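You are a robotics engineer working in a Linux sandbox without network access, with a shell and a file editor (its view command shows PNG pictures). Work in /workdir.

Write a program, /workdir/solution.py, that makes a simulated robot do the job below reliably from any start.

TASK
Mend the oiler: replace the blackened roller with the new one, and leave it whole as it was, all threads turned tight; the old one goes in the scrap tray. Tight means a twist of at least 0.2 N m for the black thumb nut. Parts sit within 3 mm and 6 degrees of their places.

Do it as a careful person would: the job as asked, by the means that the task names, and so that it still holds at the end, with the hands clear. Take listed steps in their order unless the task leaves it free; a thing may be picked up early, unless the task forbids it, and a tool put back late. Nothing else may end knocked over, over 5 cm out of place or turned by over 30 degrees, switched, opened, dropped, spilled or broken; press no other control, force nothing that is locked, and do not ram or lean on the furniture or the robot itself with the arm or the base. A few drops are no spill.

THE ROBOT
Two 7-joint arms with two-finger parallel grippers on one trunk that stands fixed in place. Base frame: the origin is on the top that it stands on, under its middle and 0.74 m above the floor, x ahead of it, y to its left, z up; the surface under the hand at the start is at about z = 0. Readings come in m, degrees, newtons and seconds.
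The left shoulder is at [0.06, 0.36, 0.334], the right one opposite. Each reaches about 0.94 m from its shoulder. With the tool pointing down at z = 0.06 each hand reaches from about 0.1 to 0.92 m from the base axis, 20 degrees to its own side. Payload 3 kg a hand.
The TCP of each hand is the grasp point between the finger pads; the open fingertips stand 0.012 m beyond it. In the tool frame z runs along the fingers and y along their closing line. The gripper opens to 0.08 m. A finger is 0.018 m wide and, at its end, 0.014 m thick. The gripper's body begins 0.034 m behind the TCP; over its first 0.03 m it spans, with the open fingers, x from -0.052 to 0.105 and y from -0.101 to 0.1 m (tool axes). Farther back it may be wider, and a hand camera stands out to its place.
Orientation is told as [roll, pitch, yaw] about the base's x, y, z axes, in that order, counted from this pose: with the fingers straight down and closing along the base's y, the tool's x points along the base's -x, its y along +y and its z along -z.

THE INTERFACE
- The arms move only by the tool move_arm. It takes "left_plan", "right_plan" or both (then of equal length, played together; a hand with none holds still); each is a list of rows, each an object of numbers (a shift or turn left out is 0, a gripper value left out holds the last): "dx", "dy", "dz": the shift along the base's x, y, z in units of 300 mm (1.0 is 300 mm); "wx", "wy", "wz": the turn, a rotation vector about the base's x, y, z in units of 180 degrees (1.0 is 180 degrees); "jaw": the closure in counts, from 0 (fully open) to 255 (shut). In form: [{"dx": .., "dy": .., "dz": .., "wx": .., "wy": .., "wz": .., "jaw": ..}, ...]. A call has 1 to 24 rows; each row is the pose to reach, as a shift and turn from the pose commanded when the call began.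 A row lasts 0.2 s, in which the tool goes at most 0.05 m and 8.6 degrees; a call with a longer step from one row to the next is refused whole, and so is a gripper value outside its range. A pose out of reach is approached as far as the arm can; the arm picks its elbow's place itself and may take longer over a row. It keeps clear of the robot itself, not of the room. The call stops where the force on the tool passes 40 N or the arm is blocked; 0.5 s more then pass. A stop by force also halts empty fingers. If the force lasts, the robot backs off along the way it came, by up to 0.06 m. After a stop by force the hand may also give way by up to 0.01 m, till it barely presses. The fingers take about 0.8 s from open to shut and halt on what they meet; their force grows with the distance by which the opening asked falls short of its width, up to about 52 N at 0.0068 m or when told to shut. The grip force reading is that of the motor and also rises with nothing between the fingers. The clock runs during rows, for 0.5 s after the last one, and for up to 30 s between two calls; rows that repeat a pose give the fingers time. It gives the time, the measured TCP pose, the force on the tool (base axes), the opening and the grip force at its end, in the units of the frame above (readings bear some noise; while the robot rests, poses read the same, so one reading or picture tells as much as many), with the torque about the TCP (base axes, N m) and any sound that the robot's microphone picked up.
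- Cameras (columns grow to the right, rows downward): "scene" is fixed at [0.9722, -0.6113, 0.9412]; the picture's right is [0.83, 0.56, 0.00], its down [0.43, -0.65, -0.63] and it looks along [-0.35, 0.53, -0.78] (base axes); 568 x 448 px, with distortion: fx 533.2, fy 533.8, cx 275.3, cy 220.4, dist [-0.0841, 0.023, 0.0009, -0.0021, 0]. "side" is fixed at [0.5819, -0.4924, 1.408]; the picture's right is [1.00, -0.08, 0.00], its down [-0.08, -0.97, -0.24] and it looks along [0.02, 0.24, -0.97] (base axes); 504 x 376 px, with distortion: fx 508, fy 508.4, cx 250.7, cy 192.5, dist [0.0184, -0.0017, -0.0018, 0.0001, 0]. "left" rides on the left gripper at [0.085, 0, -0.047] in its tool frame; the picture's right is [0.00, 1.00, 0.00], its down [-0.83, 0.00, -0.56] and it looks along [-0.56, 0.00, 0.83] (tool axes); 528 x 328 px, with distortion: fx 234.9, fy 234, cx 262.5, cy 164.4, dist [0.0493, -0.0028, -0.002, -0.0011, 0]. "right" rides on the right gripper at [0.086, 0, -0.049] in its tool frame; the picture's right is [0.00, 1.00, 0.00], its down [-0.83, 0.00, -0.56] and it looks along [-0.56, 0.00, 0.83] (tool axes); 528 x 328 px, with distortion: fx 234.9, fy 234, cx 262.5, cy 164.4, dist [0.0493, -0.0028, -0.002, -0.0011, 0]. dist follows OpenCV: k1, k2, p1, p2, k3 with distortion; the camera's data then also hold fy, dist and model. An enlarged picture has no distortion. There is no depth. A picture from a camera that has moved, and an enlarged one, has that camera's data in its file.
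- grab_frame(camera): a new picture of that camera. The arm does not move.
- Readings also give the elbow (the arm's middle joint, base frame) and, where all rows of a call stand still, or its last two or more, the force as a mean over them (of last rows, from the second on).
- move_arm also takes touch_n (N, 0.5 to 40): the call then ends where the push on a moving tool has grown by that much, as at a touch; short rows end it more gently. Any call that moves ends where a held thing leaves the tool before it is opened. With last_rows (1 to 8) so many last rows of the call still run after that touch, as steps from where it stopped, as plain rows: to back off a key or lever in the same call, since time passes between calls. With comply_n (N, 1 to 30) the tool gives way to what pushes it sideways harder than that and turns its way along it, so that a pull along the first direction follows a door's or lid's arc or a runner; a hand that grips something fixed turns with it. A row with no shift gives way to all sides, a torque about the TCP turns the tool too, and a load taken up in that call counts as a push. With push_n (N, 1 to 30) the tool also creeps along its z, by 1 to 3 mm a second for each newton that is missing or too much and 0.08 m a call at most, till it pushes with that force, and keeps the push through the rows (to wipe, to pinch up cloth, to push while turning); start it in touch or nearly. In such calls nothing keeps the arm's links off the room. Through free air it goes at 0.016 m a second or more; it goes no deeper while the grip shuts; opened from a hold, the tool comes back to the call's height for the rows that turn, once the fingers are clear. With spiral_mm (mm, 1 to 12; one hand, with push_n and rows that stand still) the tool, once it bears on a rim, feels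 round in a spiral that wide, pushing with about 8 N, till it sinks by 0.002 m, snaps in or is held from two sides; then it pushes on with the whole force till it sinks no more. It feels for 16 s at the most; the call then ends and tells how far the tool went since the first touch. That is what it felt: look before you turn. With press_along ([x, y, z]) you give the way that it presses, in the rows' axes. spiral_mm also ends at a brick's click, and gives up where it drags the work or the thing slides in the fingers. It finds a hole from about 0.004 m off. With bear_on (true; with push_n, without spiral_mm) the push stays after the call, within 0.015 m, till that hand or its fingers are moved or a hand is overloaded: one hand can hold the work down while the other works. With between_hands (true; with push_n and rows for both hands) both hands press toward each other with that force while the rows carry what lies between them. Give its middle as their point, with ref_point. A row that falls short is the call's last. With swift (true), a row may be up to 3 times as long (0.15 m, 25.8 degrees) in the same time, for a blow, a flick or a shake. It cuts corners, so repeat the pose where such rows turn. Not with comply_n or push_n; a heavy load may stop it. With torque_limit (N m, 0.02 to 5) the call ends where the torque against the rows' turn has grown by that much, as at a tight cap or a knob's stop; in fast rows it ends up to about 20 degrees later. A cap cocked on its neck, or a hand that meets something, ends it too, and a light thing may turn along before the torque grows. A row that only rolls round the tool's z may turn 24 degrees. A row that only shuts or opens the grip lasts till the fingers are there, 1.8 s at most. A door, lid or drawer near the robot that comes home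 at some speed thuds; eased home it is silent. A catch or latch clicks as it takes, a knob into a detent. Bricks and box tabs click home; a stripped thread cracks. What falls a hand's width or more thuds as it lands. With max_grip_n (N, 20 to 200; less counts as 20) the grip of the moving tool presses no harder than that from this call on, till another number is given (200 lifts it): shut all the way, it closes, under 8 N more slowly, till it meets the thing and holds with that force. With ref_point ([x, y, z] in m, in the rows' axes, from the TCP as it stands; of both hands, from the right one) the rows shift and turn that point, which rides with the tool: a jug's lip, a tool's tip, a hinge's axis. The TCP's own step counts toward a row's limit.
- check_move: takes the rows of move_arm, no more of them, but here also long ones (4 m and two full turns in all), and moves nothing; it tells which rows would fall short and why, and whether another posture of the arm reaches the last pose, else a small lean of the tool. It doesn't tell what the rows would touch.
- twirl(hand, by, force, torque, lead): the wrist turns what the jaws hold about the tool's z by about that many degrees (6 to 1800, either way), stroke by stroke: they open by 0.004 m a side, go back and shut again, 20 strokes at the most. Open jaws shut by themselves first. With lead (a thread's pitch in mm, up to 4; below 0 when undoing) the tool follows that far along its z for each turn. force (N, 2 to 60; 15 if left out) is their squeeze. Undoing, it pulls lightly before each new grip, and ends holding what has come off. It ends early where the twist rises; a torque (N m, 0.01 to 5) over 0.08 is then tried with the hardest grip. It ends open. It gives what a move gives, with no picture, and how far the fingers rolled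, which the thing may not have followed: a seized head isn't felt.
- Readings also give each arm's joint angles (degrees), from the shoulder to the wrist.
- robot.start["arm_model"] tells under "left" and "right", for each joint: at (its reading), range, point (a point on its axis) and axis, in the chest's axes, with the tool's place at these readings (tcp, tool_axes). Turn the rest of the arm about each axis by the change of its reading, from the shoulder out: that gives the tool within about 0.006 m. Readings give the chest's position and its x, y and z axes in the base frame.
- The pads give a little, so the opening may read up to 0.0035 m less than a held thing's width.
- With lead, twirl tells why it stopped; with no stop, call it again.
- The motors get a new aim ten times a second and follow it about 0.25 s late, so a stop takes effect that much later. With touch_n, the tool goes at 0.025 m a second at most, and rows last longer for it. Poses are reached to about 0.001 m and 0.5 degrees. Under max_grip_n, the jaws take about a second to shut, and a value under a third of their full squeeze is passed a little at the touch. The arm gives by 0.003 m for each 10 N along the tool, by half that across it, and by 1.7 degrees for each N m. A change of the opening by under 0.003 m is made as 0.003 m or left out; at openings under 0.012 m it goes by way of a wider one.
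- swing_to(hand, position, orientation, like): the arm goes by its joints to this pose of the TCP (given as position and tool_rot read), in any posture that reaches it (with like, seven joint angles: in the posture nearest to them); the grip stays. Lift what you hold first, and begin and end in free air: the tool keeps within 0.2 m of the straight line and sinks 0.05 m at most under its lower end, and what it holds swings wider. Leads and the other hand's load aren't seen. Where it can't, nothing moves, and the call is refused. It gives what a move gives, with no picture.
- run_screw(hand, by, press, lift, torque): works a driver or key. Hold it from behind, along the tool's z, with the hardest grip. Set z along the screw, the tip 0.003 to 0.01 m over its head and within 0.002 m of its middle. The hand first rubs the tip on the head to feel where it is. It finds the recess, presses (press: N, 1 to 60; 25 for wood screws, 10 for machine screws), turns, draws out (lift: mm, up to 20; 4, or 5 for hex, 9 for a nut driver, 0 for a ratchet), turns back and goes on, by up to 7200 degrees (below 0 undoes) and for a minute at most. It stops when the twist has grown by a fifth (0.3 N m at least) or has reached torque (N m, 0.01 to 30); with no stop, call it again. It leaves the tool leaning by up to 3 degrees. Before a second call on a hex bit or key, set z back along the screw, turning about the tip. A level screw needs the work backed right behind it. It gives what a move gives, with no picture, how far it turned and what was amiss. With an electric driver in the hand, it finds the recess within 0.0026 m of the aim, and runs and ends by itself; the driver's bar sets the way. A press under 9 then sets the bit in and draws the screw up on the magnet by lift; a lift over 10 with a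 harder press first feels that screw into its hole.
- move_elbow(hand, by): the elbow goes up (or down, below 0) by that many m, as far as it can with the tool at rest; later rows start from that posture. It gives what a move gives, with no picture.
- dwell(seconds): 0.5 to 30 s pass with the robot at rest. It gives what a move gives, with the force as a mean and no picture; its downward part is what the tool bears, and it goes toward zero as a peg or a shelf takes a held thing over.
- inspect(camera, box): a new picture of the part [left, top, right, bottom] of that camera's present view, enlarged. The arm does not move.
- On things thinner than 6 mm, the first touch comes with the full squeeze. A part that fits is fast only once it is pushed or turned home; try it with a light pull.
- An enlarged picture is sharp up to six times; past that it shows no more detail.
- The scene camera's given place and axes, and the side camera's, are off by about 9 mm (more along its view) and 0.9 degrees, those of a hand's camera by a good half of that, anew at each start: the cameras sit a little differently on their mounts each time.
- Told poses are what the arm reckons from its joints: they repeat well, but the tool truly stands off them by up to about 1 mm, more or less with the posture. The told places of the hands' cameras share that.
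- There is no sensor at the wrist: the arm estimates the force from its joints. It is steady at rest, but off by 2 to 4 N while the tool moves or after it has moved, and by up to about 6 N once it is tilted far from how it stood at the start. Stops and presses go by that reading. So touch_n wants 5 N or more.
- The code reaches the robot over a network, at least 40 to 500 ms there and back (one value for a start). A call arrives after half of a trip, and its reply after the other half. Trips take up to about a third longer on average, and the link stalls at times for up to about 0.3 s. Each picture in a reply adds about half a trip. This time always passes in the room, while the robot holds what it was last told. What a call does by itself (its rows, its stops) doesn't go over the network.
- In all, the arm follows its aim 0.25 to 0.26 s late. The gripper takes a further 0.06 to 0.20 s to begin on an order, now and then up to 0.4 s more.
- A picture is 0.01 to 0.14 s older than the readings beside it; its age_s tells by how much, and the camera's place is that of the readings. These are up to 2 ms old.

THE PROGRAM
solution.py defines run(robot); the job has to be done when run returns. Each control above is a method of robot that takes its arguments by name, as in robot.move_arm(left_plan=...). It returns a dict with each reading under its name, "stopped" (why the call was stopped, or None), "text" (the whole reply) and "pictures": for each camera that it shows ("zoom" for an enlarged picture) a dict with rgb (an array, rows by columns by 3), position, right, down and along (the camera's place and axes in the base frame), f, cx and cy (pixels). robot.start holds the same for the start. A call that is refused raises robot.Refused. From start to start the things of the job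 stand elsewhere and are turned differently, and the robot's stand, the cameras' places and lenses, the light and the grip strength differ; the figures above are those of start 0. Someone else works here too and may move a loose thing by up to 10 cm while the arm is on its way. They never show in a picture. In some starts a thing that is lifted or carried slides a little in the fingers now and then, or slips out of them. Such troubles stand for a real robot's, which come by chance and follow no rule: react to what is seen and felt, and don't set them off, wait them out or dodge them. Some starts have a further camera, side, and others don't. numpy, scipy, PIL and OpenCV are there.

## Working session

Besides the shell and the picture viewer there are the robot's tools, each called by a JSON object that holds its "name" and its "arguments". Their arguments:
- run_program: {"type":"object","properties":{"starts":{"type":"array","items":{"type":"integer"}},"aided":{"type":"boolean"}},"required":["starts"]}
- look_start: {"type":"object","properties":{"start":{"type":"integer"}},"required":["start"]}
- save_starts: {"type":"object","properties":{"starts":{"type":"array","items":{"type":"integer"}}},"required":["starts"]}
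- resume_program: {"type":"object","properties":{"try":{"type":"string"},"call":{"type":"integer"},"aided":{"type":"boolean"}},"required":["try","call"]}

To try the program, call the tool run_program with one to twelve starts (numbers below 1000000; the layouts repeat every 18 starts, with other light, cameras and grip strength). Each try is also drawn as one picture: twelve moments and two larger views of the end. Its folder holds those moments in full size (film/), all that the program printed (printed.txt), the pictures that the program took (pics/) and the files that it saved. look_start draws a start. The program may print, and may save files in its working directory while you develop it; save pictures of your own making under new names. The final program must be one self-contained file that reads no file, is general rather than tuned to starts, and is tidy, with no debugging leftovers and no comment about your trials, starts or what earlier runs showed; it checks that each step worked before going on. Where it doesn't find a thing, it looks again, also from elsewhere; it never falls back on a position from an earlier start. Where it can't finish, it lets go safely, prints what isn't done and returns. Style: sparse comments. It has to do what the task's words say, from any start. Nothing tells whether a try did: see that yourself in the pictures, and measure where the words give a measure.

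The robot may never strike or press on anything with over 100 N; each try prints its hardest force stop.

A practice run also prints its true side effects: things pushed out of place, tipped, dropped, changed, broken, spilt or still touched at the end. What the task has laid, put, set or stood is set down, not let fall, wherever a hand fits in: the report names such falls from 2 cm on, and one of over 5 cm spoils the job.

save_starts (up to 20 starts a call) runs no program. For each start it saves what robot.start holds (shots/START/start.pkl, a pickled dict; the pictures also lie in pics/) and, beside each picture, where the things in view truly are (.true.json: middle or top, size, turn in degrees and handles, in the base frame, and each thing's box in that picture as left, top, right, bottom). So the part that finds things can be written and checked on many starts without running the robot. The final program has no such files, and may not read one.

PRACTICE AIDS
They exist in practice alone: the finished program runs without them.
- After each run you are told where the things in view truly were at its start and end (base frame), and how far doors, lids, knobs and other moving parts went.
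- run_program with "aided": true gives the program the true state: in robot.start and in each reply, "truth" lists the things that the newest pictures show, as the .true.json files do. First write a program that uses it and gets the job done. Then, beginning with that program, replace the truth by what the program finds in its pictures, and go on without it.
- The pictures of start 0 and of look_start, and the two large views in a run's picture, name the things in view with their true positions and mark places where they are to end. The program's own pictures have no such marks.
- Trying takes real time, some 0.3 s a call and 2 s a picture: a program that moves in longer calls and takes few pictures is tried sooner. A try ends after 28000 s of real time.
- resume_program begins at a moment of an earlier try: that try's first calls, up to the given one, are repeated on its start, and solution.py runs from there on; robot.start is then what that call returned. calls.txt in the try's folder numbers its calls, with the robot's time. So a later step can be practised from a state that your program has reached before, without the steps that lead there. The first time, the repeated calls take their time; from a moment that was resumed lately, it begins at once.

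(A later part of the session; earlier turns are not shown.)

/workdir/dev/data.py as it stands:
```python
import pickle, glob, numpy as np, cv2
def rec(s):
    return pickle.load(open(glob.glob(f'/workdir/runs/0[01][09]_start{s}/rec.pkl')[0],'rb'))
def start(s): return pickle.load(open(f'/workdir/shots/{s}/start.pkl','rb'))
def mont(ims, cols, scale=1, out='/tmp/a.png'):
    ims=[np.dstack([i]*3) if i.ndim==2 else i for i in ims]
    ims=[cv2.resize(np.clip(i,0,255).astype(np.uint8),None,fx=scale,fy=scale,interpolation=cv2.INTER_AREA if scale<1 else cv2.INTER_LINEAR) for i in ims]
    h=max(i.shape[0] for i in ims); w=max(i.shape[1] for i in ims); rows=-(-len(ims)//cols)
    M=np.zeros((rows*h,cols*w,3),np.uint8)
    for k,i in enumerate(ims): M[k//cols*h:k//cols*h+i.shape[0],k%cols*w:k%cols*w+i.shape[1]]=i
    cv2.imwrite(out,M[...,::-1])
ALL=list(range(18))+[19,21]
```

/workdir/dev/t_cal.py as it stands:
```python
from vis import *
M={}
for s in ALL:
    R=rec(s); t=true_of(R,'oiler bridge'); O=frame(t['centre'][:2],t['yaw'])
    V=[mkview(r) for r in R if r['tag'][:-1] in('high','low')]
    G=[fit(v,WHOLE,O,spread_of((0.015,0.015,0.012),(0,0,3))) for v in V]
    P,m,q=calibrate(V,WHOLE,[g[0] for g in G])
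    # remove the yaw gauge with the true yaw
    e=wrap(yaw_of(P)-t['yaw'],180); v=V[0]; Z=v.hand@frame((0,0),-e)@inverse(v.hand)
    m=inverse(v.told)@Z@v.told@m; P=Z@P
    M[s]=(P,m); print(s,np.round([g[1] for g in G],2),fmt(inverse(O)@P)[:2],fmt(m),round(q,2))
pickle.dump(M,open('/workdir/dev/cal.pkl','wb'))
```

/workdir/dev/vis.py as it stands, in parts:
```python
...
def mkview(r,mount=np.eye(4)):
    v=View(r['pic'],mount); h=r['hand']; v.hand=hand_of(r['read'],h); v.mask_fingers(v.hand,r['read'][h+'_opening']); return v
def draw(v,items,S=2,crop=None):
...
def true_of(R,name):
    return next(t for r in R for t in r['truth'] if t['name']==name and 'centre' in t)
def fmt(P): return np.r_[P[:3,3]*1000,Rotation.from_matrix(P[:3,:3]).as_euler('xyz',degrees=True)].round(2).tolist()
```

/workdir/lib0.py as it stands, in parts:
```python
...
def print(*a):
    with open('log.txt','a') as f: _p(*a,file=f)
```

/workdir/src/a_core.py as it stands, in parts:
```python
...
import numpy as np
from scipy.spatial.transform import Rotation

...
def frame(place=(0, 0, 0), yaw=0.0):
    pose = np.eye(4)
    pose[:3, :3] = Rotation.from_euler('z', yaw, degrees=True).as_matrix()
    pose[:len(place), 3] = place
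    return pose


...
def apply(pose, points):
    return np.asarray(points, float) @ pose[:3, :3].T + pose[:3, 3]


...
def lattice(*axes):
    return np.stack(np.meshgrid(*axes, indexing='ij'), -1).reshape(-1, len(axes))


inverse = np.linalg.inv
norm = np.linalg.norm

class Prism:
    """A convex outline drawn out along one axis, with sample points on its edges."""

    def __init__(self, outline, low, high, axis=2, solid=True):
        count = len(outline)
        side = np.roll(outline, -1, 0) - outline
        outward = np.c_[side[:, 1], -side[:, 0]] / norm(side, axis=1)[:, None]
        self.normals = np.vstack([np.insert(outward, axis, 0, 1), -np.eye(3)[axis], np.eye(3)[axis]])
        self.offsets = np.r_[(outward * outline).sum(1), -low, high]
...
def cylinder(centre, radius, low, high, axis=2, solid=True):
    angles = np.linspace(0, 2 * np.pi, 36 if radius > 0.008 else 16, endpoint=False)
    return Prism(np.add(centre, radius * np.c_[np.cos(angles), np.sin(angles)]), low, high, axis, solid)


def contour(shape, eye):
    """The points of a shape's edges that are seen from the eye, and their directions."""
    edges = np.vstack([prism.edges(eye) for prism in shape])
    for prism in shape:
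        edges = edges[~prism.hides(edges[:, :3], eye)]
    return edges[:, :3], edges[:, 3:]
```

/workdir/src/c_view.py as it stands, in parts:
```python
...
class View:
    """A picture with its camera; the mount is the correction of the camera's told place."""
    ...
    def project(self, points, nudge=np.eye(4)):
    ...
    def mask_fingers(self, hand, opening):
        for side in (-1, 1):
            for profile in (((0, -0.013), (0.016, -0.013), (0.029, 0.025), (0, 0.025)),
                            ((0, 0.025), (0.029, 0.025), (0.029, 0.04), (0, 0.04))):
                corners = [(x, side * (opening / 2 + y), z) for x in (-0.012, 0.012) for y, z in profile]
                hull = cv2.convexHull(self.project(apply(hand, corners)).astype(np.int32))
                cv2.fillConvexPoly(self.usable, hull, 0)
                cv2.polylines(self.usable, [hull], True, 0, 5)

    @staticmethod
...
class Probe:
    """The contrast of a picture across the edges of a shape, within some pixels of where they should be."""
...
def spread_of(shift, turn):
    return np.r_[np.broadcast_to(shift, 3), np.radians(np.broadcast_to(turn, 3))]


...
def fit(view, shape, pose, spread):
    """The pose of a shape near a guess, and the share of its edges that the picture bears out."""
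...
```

View /tmp/a.png

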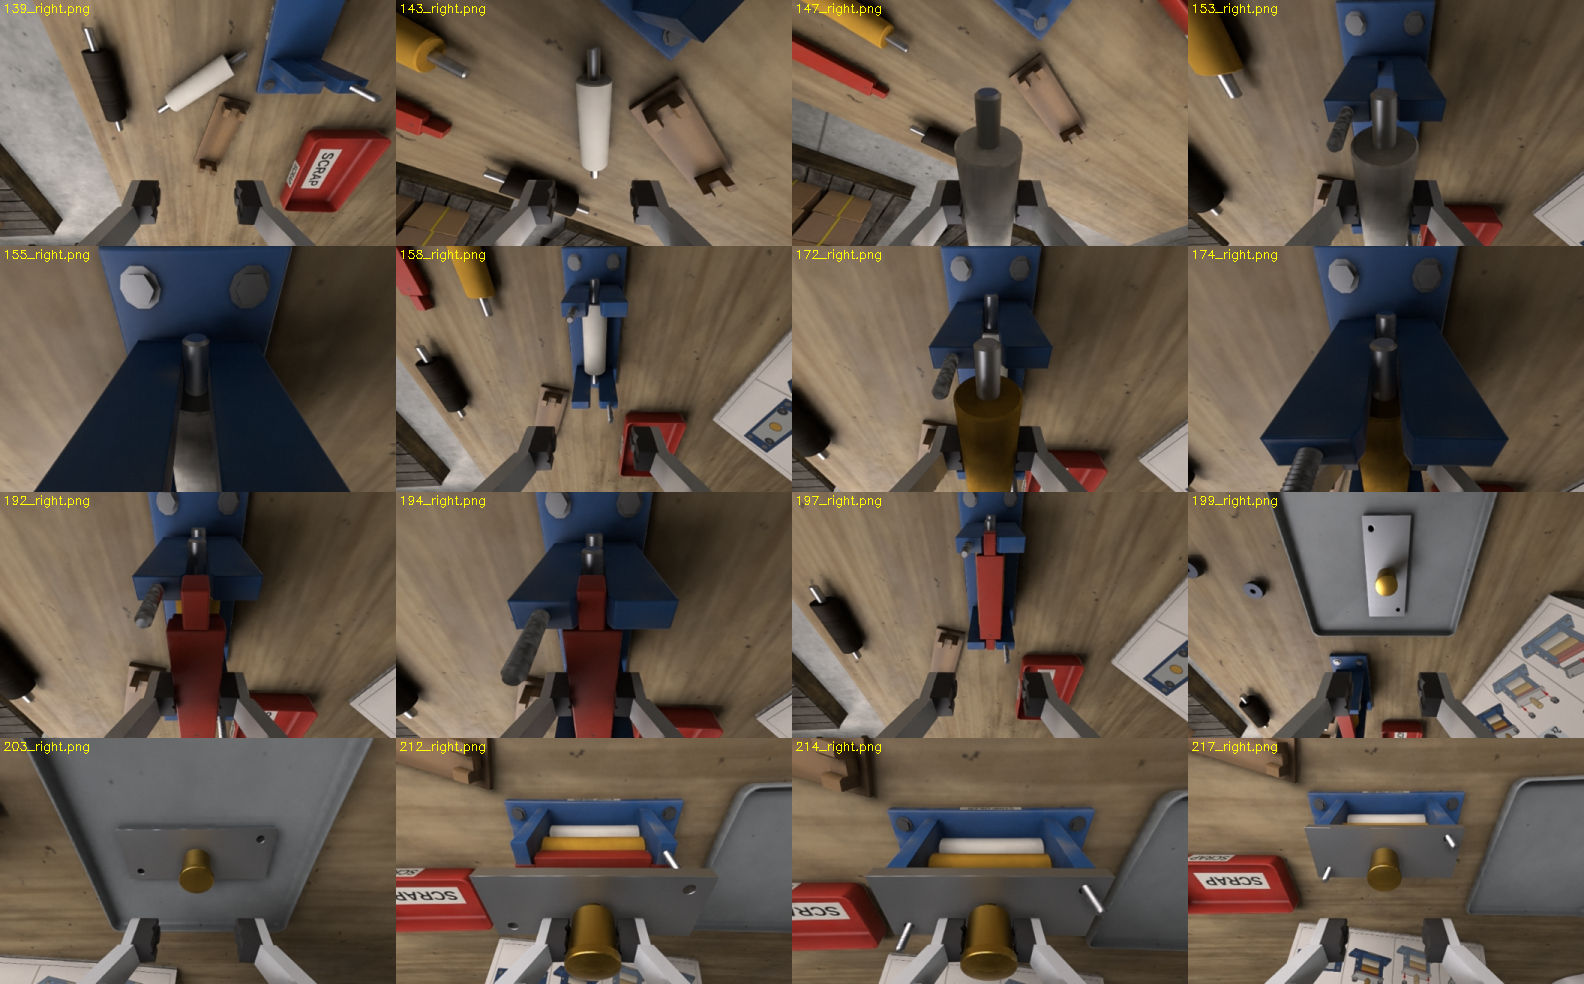

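```bash
cd /workdir/dev; cat > t_dims2.py <<'E'
from vis import *
import json
M=pickle.load(open('cal.pkl','rb')); O,m=M[0]; v0=mkview(rec(0)[0]); HC=inverse(v0.hand)@v0.told
def load(run,n,op):
    f=f'/workdir/runs/{run}_start0/pics/{n:03d}_right'; j=json.load(open(f+'.json')); j['rgb']=cv2.imread(f+'.png')[...,::-1]
    v=View(j,m); v.hand=v.told@inverse(HC); v.mask_fingers(v.hand,op); return v
def roller(d): return [cylinder((0,0),d['R'],-d['L'],d['L'],0)]+[cylinder((0,0),d['r'],*sorted((s*d['L'],s*d['l'])),0) for s in(-1,1)]
def wick(d): return [box(-d['L'],d['L'],-d['W'],d['W'],d['z0'],.007)]+[box(*sorted((s*d['L'],s*d['l'])),-d['w'],d['w'],d['t0'],d['t1']) for s in(-1,1)]
def bridge(d): return [box(-.07,.07,-.028,.028,-.004,.004),cylinder((0,0),d['cr'],.004,d['cz']),cylinder((0,0),d['cR'],d['cz'],d['ct'])]+[cylinder(s,d['h'],.0035,.004,solid=False) for s in STUDS]
ims=[]
for shape,d,items in ((roller,dict(R=.015,L=.048,r=.005,l=.072),[('006',132,.029,(.008,0,-.003),0),('007',147,.029,(.008,0,-.003),0),('007',153,.029,(.008,0,-.003),0),('007',172,.029,(.008,0,-.003),0),('007',143,.042,(.008,0,.015),0,1)]),
   (wick,dict(L=.048,W=.012,z0=-.007,l=.066,w=.0045,t0=-.007,t1=.007),[('006',117,.024,(0,0,-.005),0),('007',192,.024,(0,0,-.005),0),('007',197,.042,(0,0,.083),0,1)]),
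   (bridge,dict(cr=.012,cz=.038,cR=.0135,ct=.041,h=.0035),[('006',96,.027,(0,0,-.028),90),('007',212,.027,(0,0,-.028),90),('007',203,.05,(0,0,.008),90,1)])):
    F=[]
    for it in items:
        v=load(*it[:3]); g=v.hand@frame(it[3],it[4])
        if len(it)>5: g[2,3]=it[3][2]
        F.append([v,g])
    for rnd in range(2):
        for f in F: f[1],q=fit(f[0],shape(d),f[1],spread_of(.008 if rnd==0 else .002,(0 if shape is roller else 3,3,4))); print(shape.__name__,fmt(inverse(f[0].hand)@f[1]),round(f[1][2,3],4),round(q,2)) if rnd else 0
        def score(d):
            tot=0
            for v,P in F:
                p=Probe(v,shape(d),P,2); c=p.contrast[:,len(p.steps)//2]; tot+=(c/(c+8)-.3).sum()
            return tot
        for k in d:
            xs=np.arange(-4,5)*0.0003; sc=np.array([score({**d,k:d[k]+x}) for x in xs]); d[k]=round(d[k]+xs[sc.argmax()],4)
    print({k:float(x) for k,x in d.items()}); ims+=[draw(v,[(shape(d),P)],2,(400,500) if shape is not bridge else (800,400)) for v,P in F]
mont([np.hstack(ims[:4]),np.hstack(ims[4:8]),np.hstack(ims[8:10])],1)
E
python t_dims2.py
```

```text
roller [11.98, -0.25, -4.18, 0.02, -1.58, -0.15] 0.1207 0.74
roller [8.97, -0.23, -4.27, 0.0, -0.55, 0.01] 0.1864 0.65
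roller [10.42, -0.28, -5.58, -0.01, -2.56, -0.09] 0.1043 0.71
roller [11.27, -0.32, -4.07, -0.0, -1.76, -0.02] 0.1058 0.74
roller [9.54, 0.18, -86.29, -0.01, 0.07, 0.09] 0.0136 0.81
{'R': 0.015, 'L': 0.048, 'r': 0.0053, 'l': 0.072}
wick [1.54, 0.47, -4.86, -0.65, -0.53, 0.62] 0.1246 0.69
wick [1.71, 0.07, -7.66, -1.46, 1.8, -0.02] 0.1023 0.65
wick [-2.75, -0.01, -99.81, -1.03, 4.58, -0.01] 0.0901 0.8
{'L': 0.048, 'W': 0.012, 'z0': -0.0052, 'l': 0.0663, 'w': 0.0051, 't0': -0.0061, 't1': 0.007}
bridge [0.1, -0.83, -27.16, 1.0, -0.53, 90.63] 0.1249 0.65
bridge [0.7, -0.8, -27.32, 0.76, -0.66, 90.34] 0.1286 0.64
bridge [0.44, -1.11, -91.52, -0.15, 0.11, 89.98] 0.0084 0.58
{'cr': 0.0132, 'cz': 0.0395, 'cR': 0.0141, 'ct': 0.0398, 'h': 0.0032}
```

View /tmp/a.png

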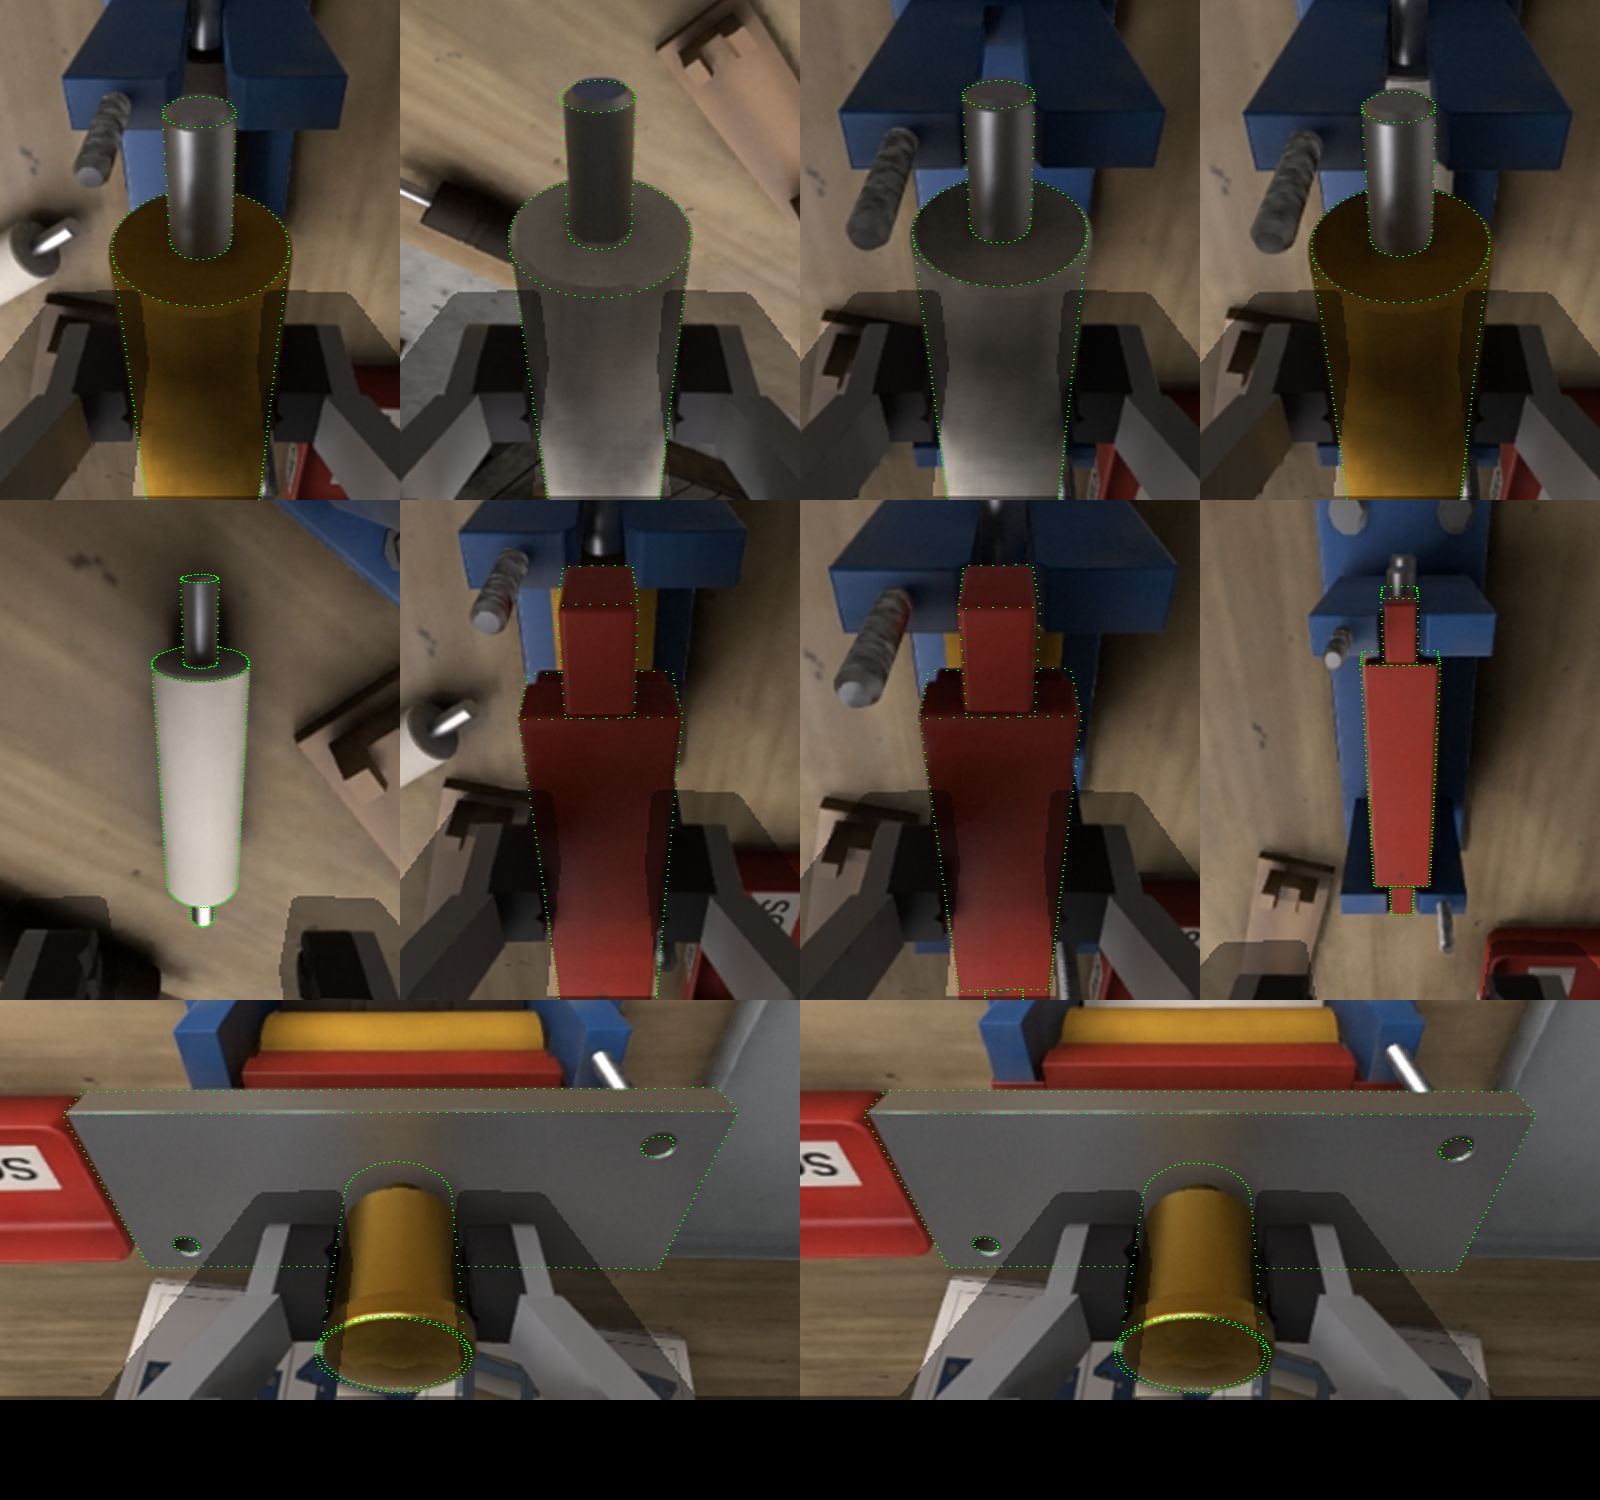

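```bash
cd /workdir/dev; grep -n "0.008\|0\.592\|0\.59" ../runs/006_start0/solution.py ../runs/007_start0/solution.py | tail -8 | cut -c1-200; python - <<'E'
from data import *
def crop(f,b,g=0.6):
    im=cv2.imread(f'/workdir/runs/{f}_right.png')[...,::-1][b[1]:b[3],b[0]:b[2]]
    return cv2.resize((im/255.)**g*255,None,fx=3.5,fy=3.5,interpolation=cv2.INTER_CUBIC)
mont([crop('007_start0/pics/153',(205,105,320,250)),crop('006_start0/pics/132',(205,105,320,250)),crop('006_start0/pics/117',(205,95,320,240)),crop('007_start0/pics/212',(205,183,320,328)),
 crop('007_start0/pics/233',(205,160,320,305)),crop('007_start0/pics/228',(205,160,320,305)),crop('007_start0/pics/236',(205,160,320,305)),crop('007_start0/pics/212',(330,150,445,295))],4)
E
```

```text
../runs/006_start0/solution.py:75:    a.goto([*xy,h]); a.goto([*xy,z+0.008])
../runs/006_start0/solution.py:93:    G=O+[-0.008,0]
../runs/007_start0/solution.py:74:    a.goto([*xy,h]); a.goto([*xy,z+0.008])
../runs/007_start0/solution.py:103:    G=O+[-0.008,0]
../runs/007_start0/solution.py:108:    take(robot,a,'new roller',np.array([0.684,-0.265]),0,0.008,0.018,0.046)
../runs/007_start0/solution.py:110:    take(robot,a,'yellow',np.array([0.5,-0.28]),0,0.008,0.018,0.046)
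```

View /tmp/a.png

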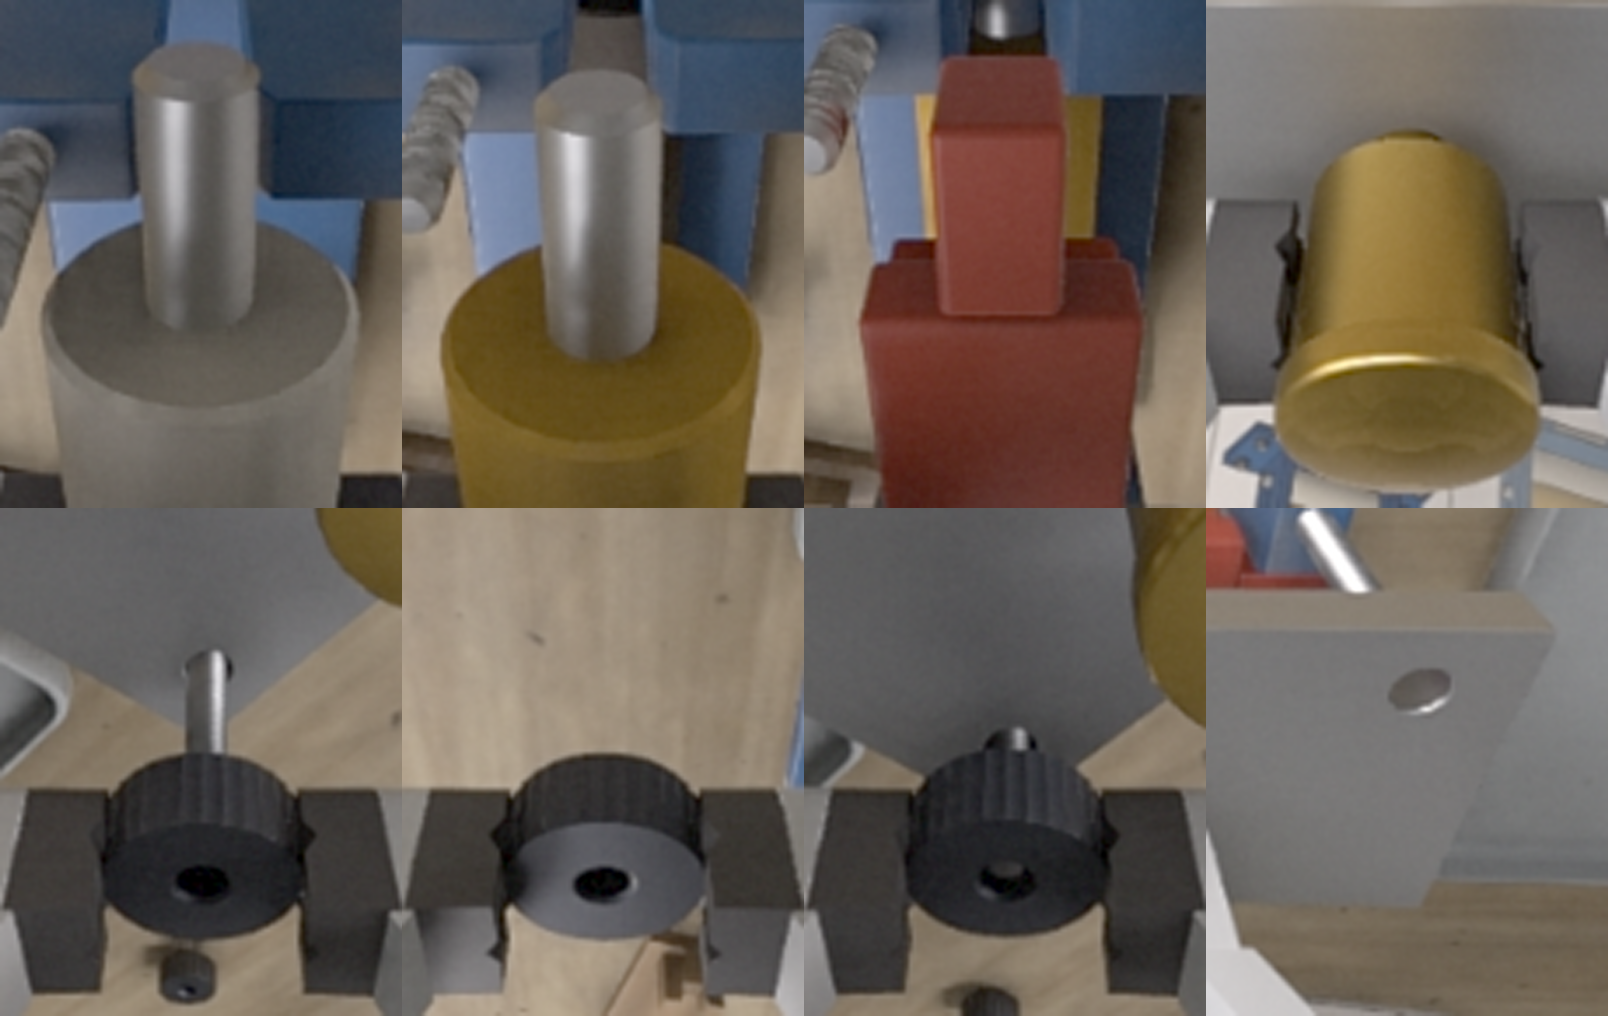

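```bash
cd /workdir; python - <<'E'
s=open('src/a_core.py').read()
i=s.index('class Prism'); j=s.index('def contour')
s=s[:i]+'''class Solid:
    """The convex hull of some corners, with sample points along its edges."""

    def __init__(self, corners):
        hull = ConvexHull(corners)
        self.corners = hull.points
        self.planes = np.unique(hull.equations.round(7), axis=0)
        samples = []
        for i, k in np.ndindex(hull.neighbors.shape):
            sides = hull.equations[[i, hull.neighbors[i, k]]]
            bend = sides[0, :3] @ sides[1, :3]
            if i < hull.neighbors[i, k] and bend < 0.9999:
                a, b = hull.points[np.delete(hull.simplices[i], k)]
                count = int(np.ceil(norm(b - a) / 0.002))
                samples += [(*(a + (b - a) * (n + 0.5) / count), *(b - a) / norm(b - a), *sides.ravel(), bend)
                            for n in range(count)]
        samples = np.array(samples)
        self.samples, self.sides, self.sharp = samples[:, :6], samples[:, 6:14].reshape(-1, 2, 4), samples[:, 14] < 0.5

    def edges(self, eye):
        facing = self.sides @ np.r_[eye, 1] > 0
        return self.samples[facing.any(1) & (self.sharp | ~facing.all(1))]

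    def hides(self, points, eye):
        rate = (eye - points) @ self.planes[:, :3].T + 1e-12
        cross = -(points @ self.planes[:, :3].T + self.planes[:, 3] + 0.0002) / rate
        return np.where(rate < 0, cross, 0).max(1).clip(0) < np.where(rate > 0, cross, 1).min(1)


def box(x, y, z):
    """A box between two values along each axis; a single value is a half width."""
    return Solid(lattice(*[(-span, span) if np.isscalar(span) else span for span in (x, y, z)]))


def rod(radius, ends, chamfer=0.0, centre=(0, 0), axis=2):
    angles = np.linspace(0, 2 * np.pi, 36 if radius > 0.008 else 20, endpoint=False)
    circle = np.c_[np.cos(angles), np.sin(angles)]
    rings = {(ends[0], radius - chamfer), (ends[0] + chamfer, radius),
             (ends[1] - chamfer, radius), (ends[1], radius - chamfer)}
    return Solid(np.vstack([np.insert(centre + r * circle, axis, level, 1) for level, r in sorted(rings)]))


'''+s[j:].replace('prism','solid')
s=s.replace('from scipy.spatial.transform','from scipy.spatial import ConvexHull\nfrom scipy.spatial.transform')
open('src/a_core.py','w').write(s)
s=open('src/c_view.py').read()
s=s.replace('''            for profile in (((0, -0.013), (0.016, -0.013), (0.029, 0.025), (0, 0.025)),
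                            ((0, 0.025), (0.029, 0.025), (0.029, 0.04), (0, 0.04))):
                corners = [(x, side * (opening / 2 + y), z) for x in (-0.012, 0.012) for y, z in profile]
                hull = cv2.convexHull(self.project(apply(hand, corners)).astype(np.int32))
                cv2.fillConvexPoly(self.usable, hull, 0)
                cv2.polylines(self.usable, [hull], True, 0, 5)
''','''            corners = [(x, side * (opening / 2 + y), z) for x in (-0.0105, 0.0105)
                       for y, z in ((0.002, -0.013), (0.016, -0.013), (0.031, 0.025), (0.031, 0.04), (0.002, 0.04))]
            cv2.fillConvexPoly(self.usable, cv2.convexHull(self.project(apply(hand, corners)).astype(np.int32)), 0)
''')
open('src/c_view.py','w').write(s)
E
cat > src/b_parts.py <<'E'


STUDS = np.array([[-0.057, -0.018], [0.057, 0.018]])
BASE = [box(0.1, 0.036, (0, 0.0095))]
POSTS = [box((x, x + 0.013), (y, y + 0.0225), (0.0095, 0.092)) for x in (-0.0635, 0.0505) for y in (-0.028, 0.0055)]
TOP = [box(0.07, 0.028, (0.092, 0.1)), rod(0.012, (0.106, 0.134),0.001), rod(0.014, (0.134, 0.138),0.001)] + [rod(0.012, (0.104, 0.114), centre=s) for s in STUDS]
WHOLE = BASE + POSTS + TOP
ROLLER=[rod(.015,(-.048,.048),.001,axis=0),rod(.005,(.0475,.072),.001,axis=0),rod(.005,(-.072,-.0475),.001,axis=0)]
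E
cd dev; python t_cal.py | cut -c1-150 | head -4; cat > t_held.py <<'E'
from vis import *
M=pickle.load(open('cal.pkl','rb')); ims=[]
for s in ALL:
    R={r['tag']:r for r in rec(s)}; O,m=M[s]
    if 'held' not in R or R['held']['read'][R['held']['hand']+'_opening']<.02: continue
    t=true_of([R['roller']],'new roller'); v=mkview(R['roller2'],m); g=frame(t['centre'],t['yaw'])
    if (inverse(v.hand)@g)[0,0]<0: g=g@frame((0,0),180)
    A,qa=fit(v,ROLLER,g,spread_of((.005,.005,0),(0,0,3))); B,qb=fit(v,ROLLER,g,spread_of((.005,.005,.005),(0,2,3)))
    H=v.hand.copy(); H[2,3]=.0175; rel=inverse(H)@A; o=[]
    for tag in('held','held2','held3'):
        v=mkview(R[tag],m); P,q=fit(v,ROLLER,v.hand@frame((rel[0,3]+.003,0,0)),spread_of((.008,.001,.008),(0,5,1)))
        d=fmt(inverse(v.hand)@P); o+=[[round(d[0]-rel[0,3]*1000,1),round(d[1],1),round(d[2],1),round(d[4],1),round(q,2)]]
        if tag=='held2': ims.append(draw(v,[(ROLLER,P)],1.5,(220,350)))
    print(s,'table',np.round(fmt(inverse(g)@A),1)[[0,1,5]],'free',np.round(fmt(inverse(A)@B),1)[[0,2,4]],round(qa,2),'x',round(rel[0,3]*1000),*o)
mont(ims,7)
E
python t_held.py
```

```text
0 [0.81 0.85 0.78 0.85 0.73 0.71 0.76 0.78] [-0.27, -0.19] [1.15, -1.03, -7.59, -0.16, -0.6, 0.09] 0.77
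1 [0.8  0.84 0.83 0.84 0.78 0.8  0.72 0.79] [-1.16, 0.19] [0.89, -8.29, -3.13, -0.61, -0.05, -0.17] 0.8
2 [0.84 0.84 0.81 0.81 0.79 0.75 0.81 0.82] [-0.33, -0.08] [-3.15, 2.63, -14.02, -0.33, -0.22, -0.29] 0.81
3 [0.81 0.85 0.77 0.83 0.77 0.73 0.75 0.76] [-0.11, 0.5] [-0.45, 0.02, -3.66, -0.06, -0.51, -0.43] 0.79
0 table [ 0.6  0.2 -0. ] free [-0.4  1.2  0.4] 0.87 x 9 [np.float64(-0.3), -0.3, -3.7, 1.6, 0.79] [np.float64(-0.9), 0.2, -2.9, 1.4, 0.85] [np.float64(-0.2), -0.1, -3.1, 1.6, 0.8]
1 table [ 0.8 -0.   0.2] free [-0.5  1.5  1.3] 0.87 x 8 [np.float64(-1.1), -1.5, -4.5, 7.3, 0.36] [np.float64(12.2), -1.2, 3.9, 0.3, 0.32] [np.float64(12.1), -0.8, 3.9, 0.3, 0.3]
2 table [ 0.1 -0.1 -0.5] free [-0.7  2.2  1.5] 0.8 x 8 [np.float64(-0.2), 0.3, -2.2, 0.1, 0.76] [np.float64(-0.0), 0.1, -2.1, -0.2, 0.75] [np.float64(-0.3), 0.4, -2.5, 0.1, 0.77]
5 table [-0.3 -0.   0.4] free [ 1.4 -0.1  2.4] 0.87 x -20 [np.float64(-0.4), 0.1, -3.0, 0.3, 0.88] [np.float64(0.0), 0.4, -2.8, 0.2, 0.82] [np.float64(-0.1), 0.1, -2.2, 0.2, 0.88]
6 table [ 0.6  1.1 -0. ] free [0.1 1.9 2.5] 0.85 x -39 [np.float64(0.1), 0.4, -3.2, 0.4, 0.67] [np.float64(0.7), 0.2, -3.4, 0.4, 0.68] [np.float64(0.5), 0.3, -3.0, 0.4, 0.67]
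10 table [ 0.5 -0.7  0.1] free [1.8 0.5 3.6] 0.82 x -15 [np.float64(-1.7), 0.8, 1.9, 2.7, 0.49] [np.float64(0.2), -0.3, -2.6, 0.1, 0.7] [np.float64(-2.0), 0.8, 1.8, 3.3, 0.48]
12 table [-0.8  0.2 -0.5] free [-0.6  2.2  2. ] 0.81 x 7 [np.float64(-0.4), -0.6, -2.4, 0.2, 0.8] [np.float64(-0.1), 0.3, -3.2, 0.8, 0.78] [np.float64(0.2), 0.2, -2.3, 0.3, 0.79]
14 table [-0.3  0.2 -0.1] free [-0.7  2.3  1.3] 0.84 x 8 [np.float64(0.1), 0.8, -3.1, 0.4, 0.77] [np.float64(0.0), 0.6, -3.1, 1.0, 0.79] [np.float64(0.3), 0.7, -3.0, 0.4, 0.77]
15 table [ 0.2 -1.5 -0.4] free [-1.2  2.2  0.8] 0.86 x 40 [np.float64(-0.6), -1.1, -2.8, 0.3, 0.89] [np.float64(-0.7), -0.6, -3.0, 0.3, 0.83] [np.float64(-0.6), -1.0, -2.7, 0.3, 0.89]
16 table [-0.2 -0.2  0. ] free [-0.6  1.8  1.5] 0.81 x 8 [np.float64(0.1), 0.3, -3.2, -0.1, 0.79] [np.float64(0.7), -0.0, -3.0, -0.0, 0.83] [np.float64(0.2), 0.3, -3.0, -0.1, 0.8]
17 table [ 0.2 -0.5  0. ] free [-1.3  3.6  2.5] 0.76 x 8 [np.float64(-0.6), 0.1, -2.8, 0.2, 0.72] [np.float64(-0.4), -0.0, -2.5, 0.3, 0.73] [np.float64(-0.3), -0.1, -2.5, 0.2, 0.73]
19 table [1.6 0.4 0.2] free [-1.1  3.6  2.7] 0.74 x 10 [np.float64(-0.7), 0.1, -2.6, 0.6, 0.79] [np.float64(-0.9), -0.1, -2.3, 0.7, 0.77] [np.float64(-0.2), -0.2, -2.9, 0.6, 0.78]
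```

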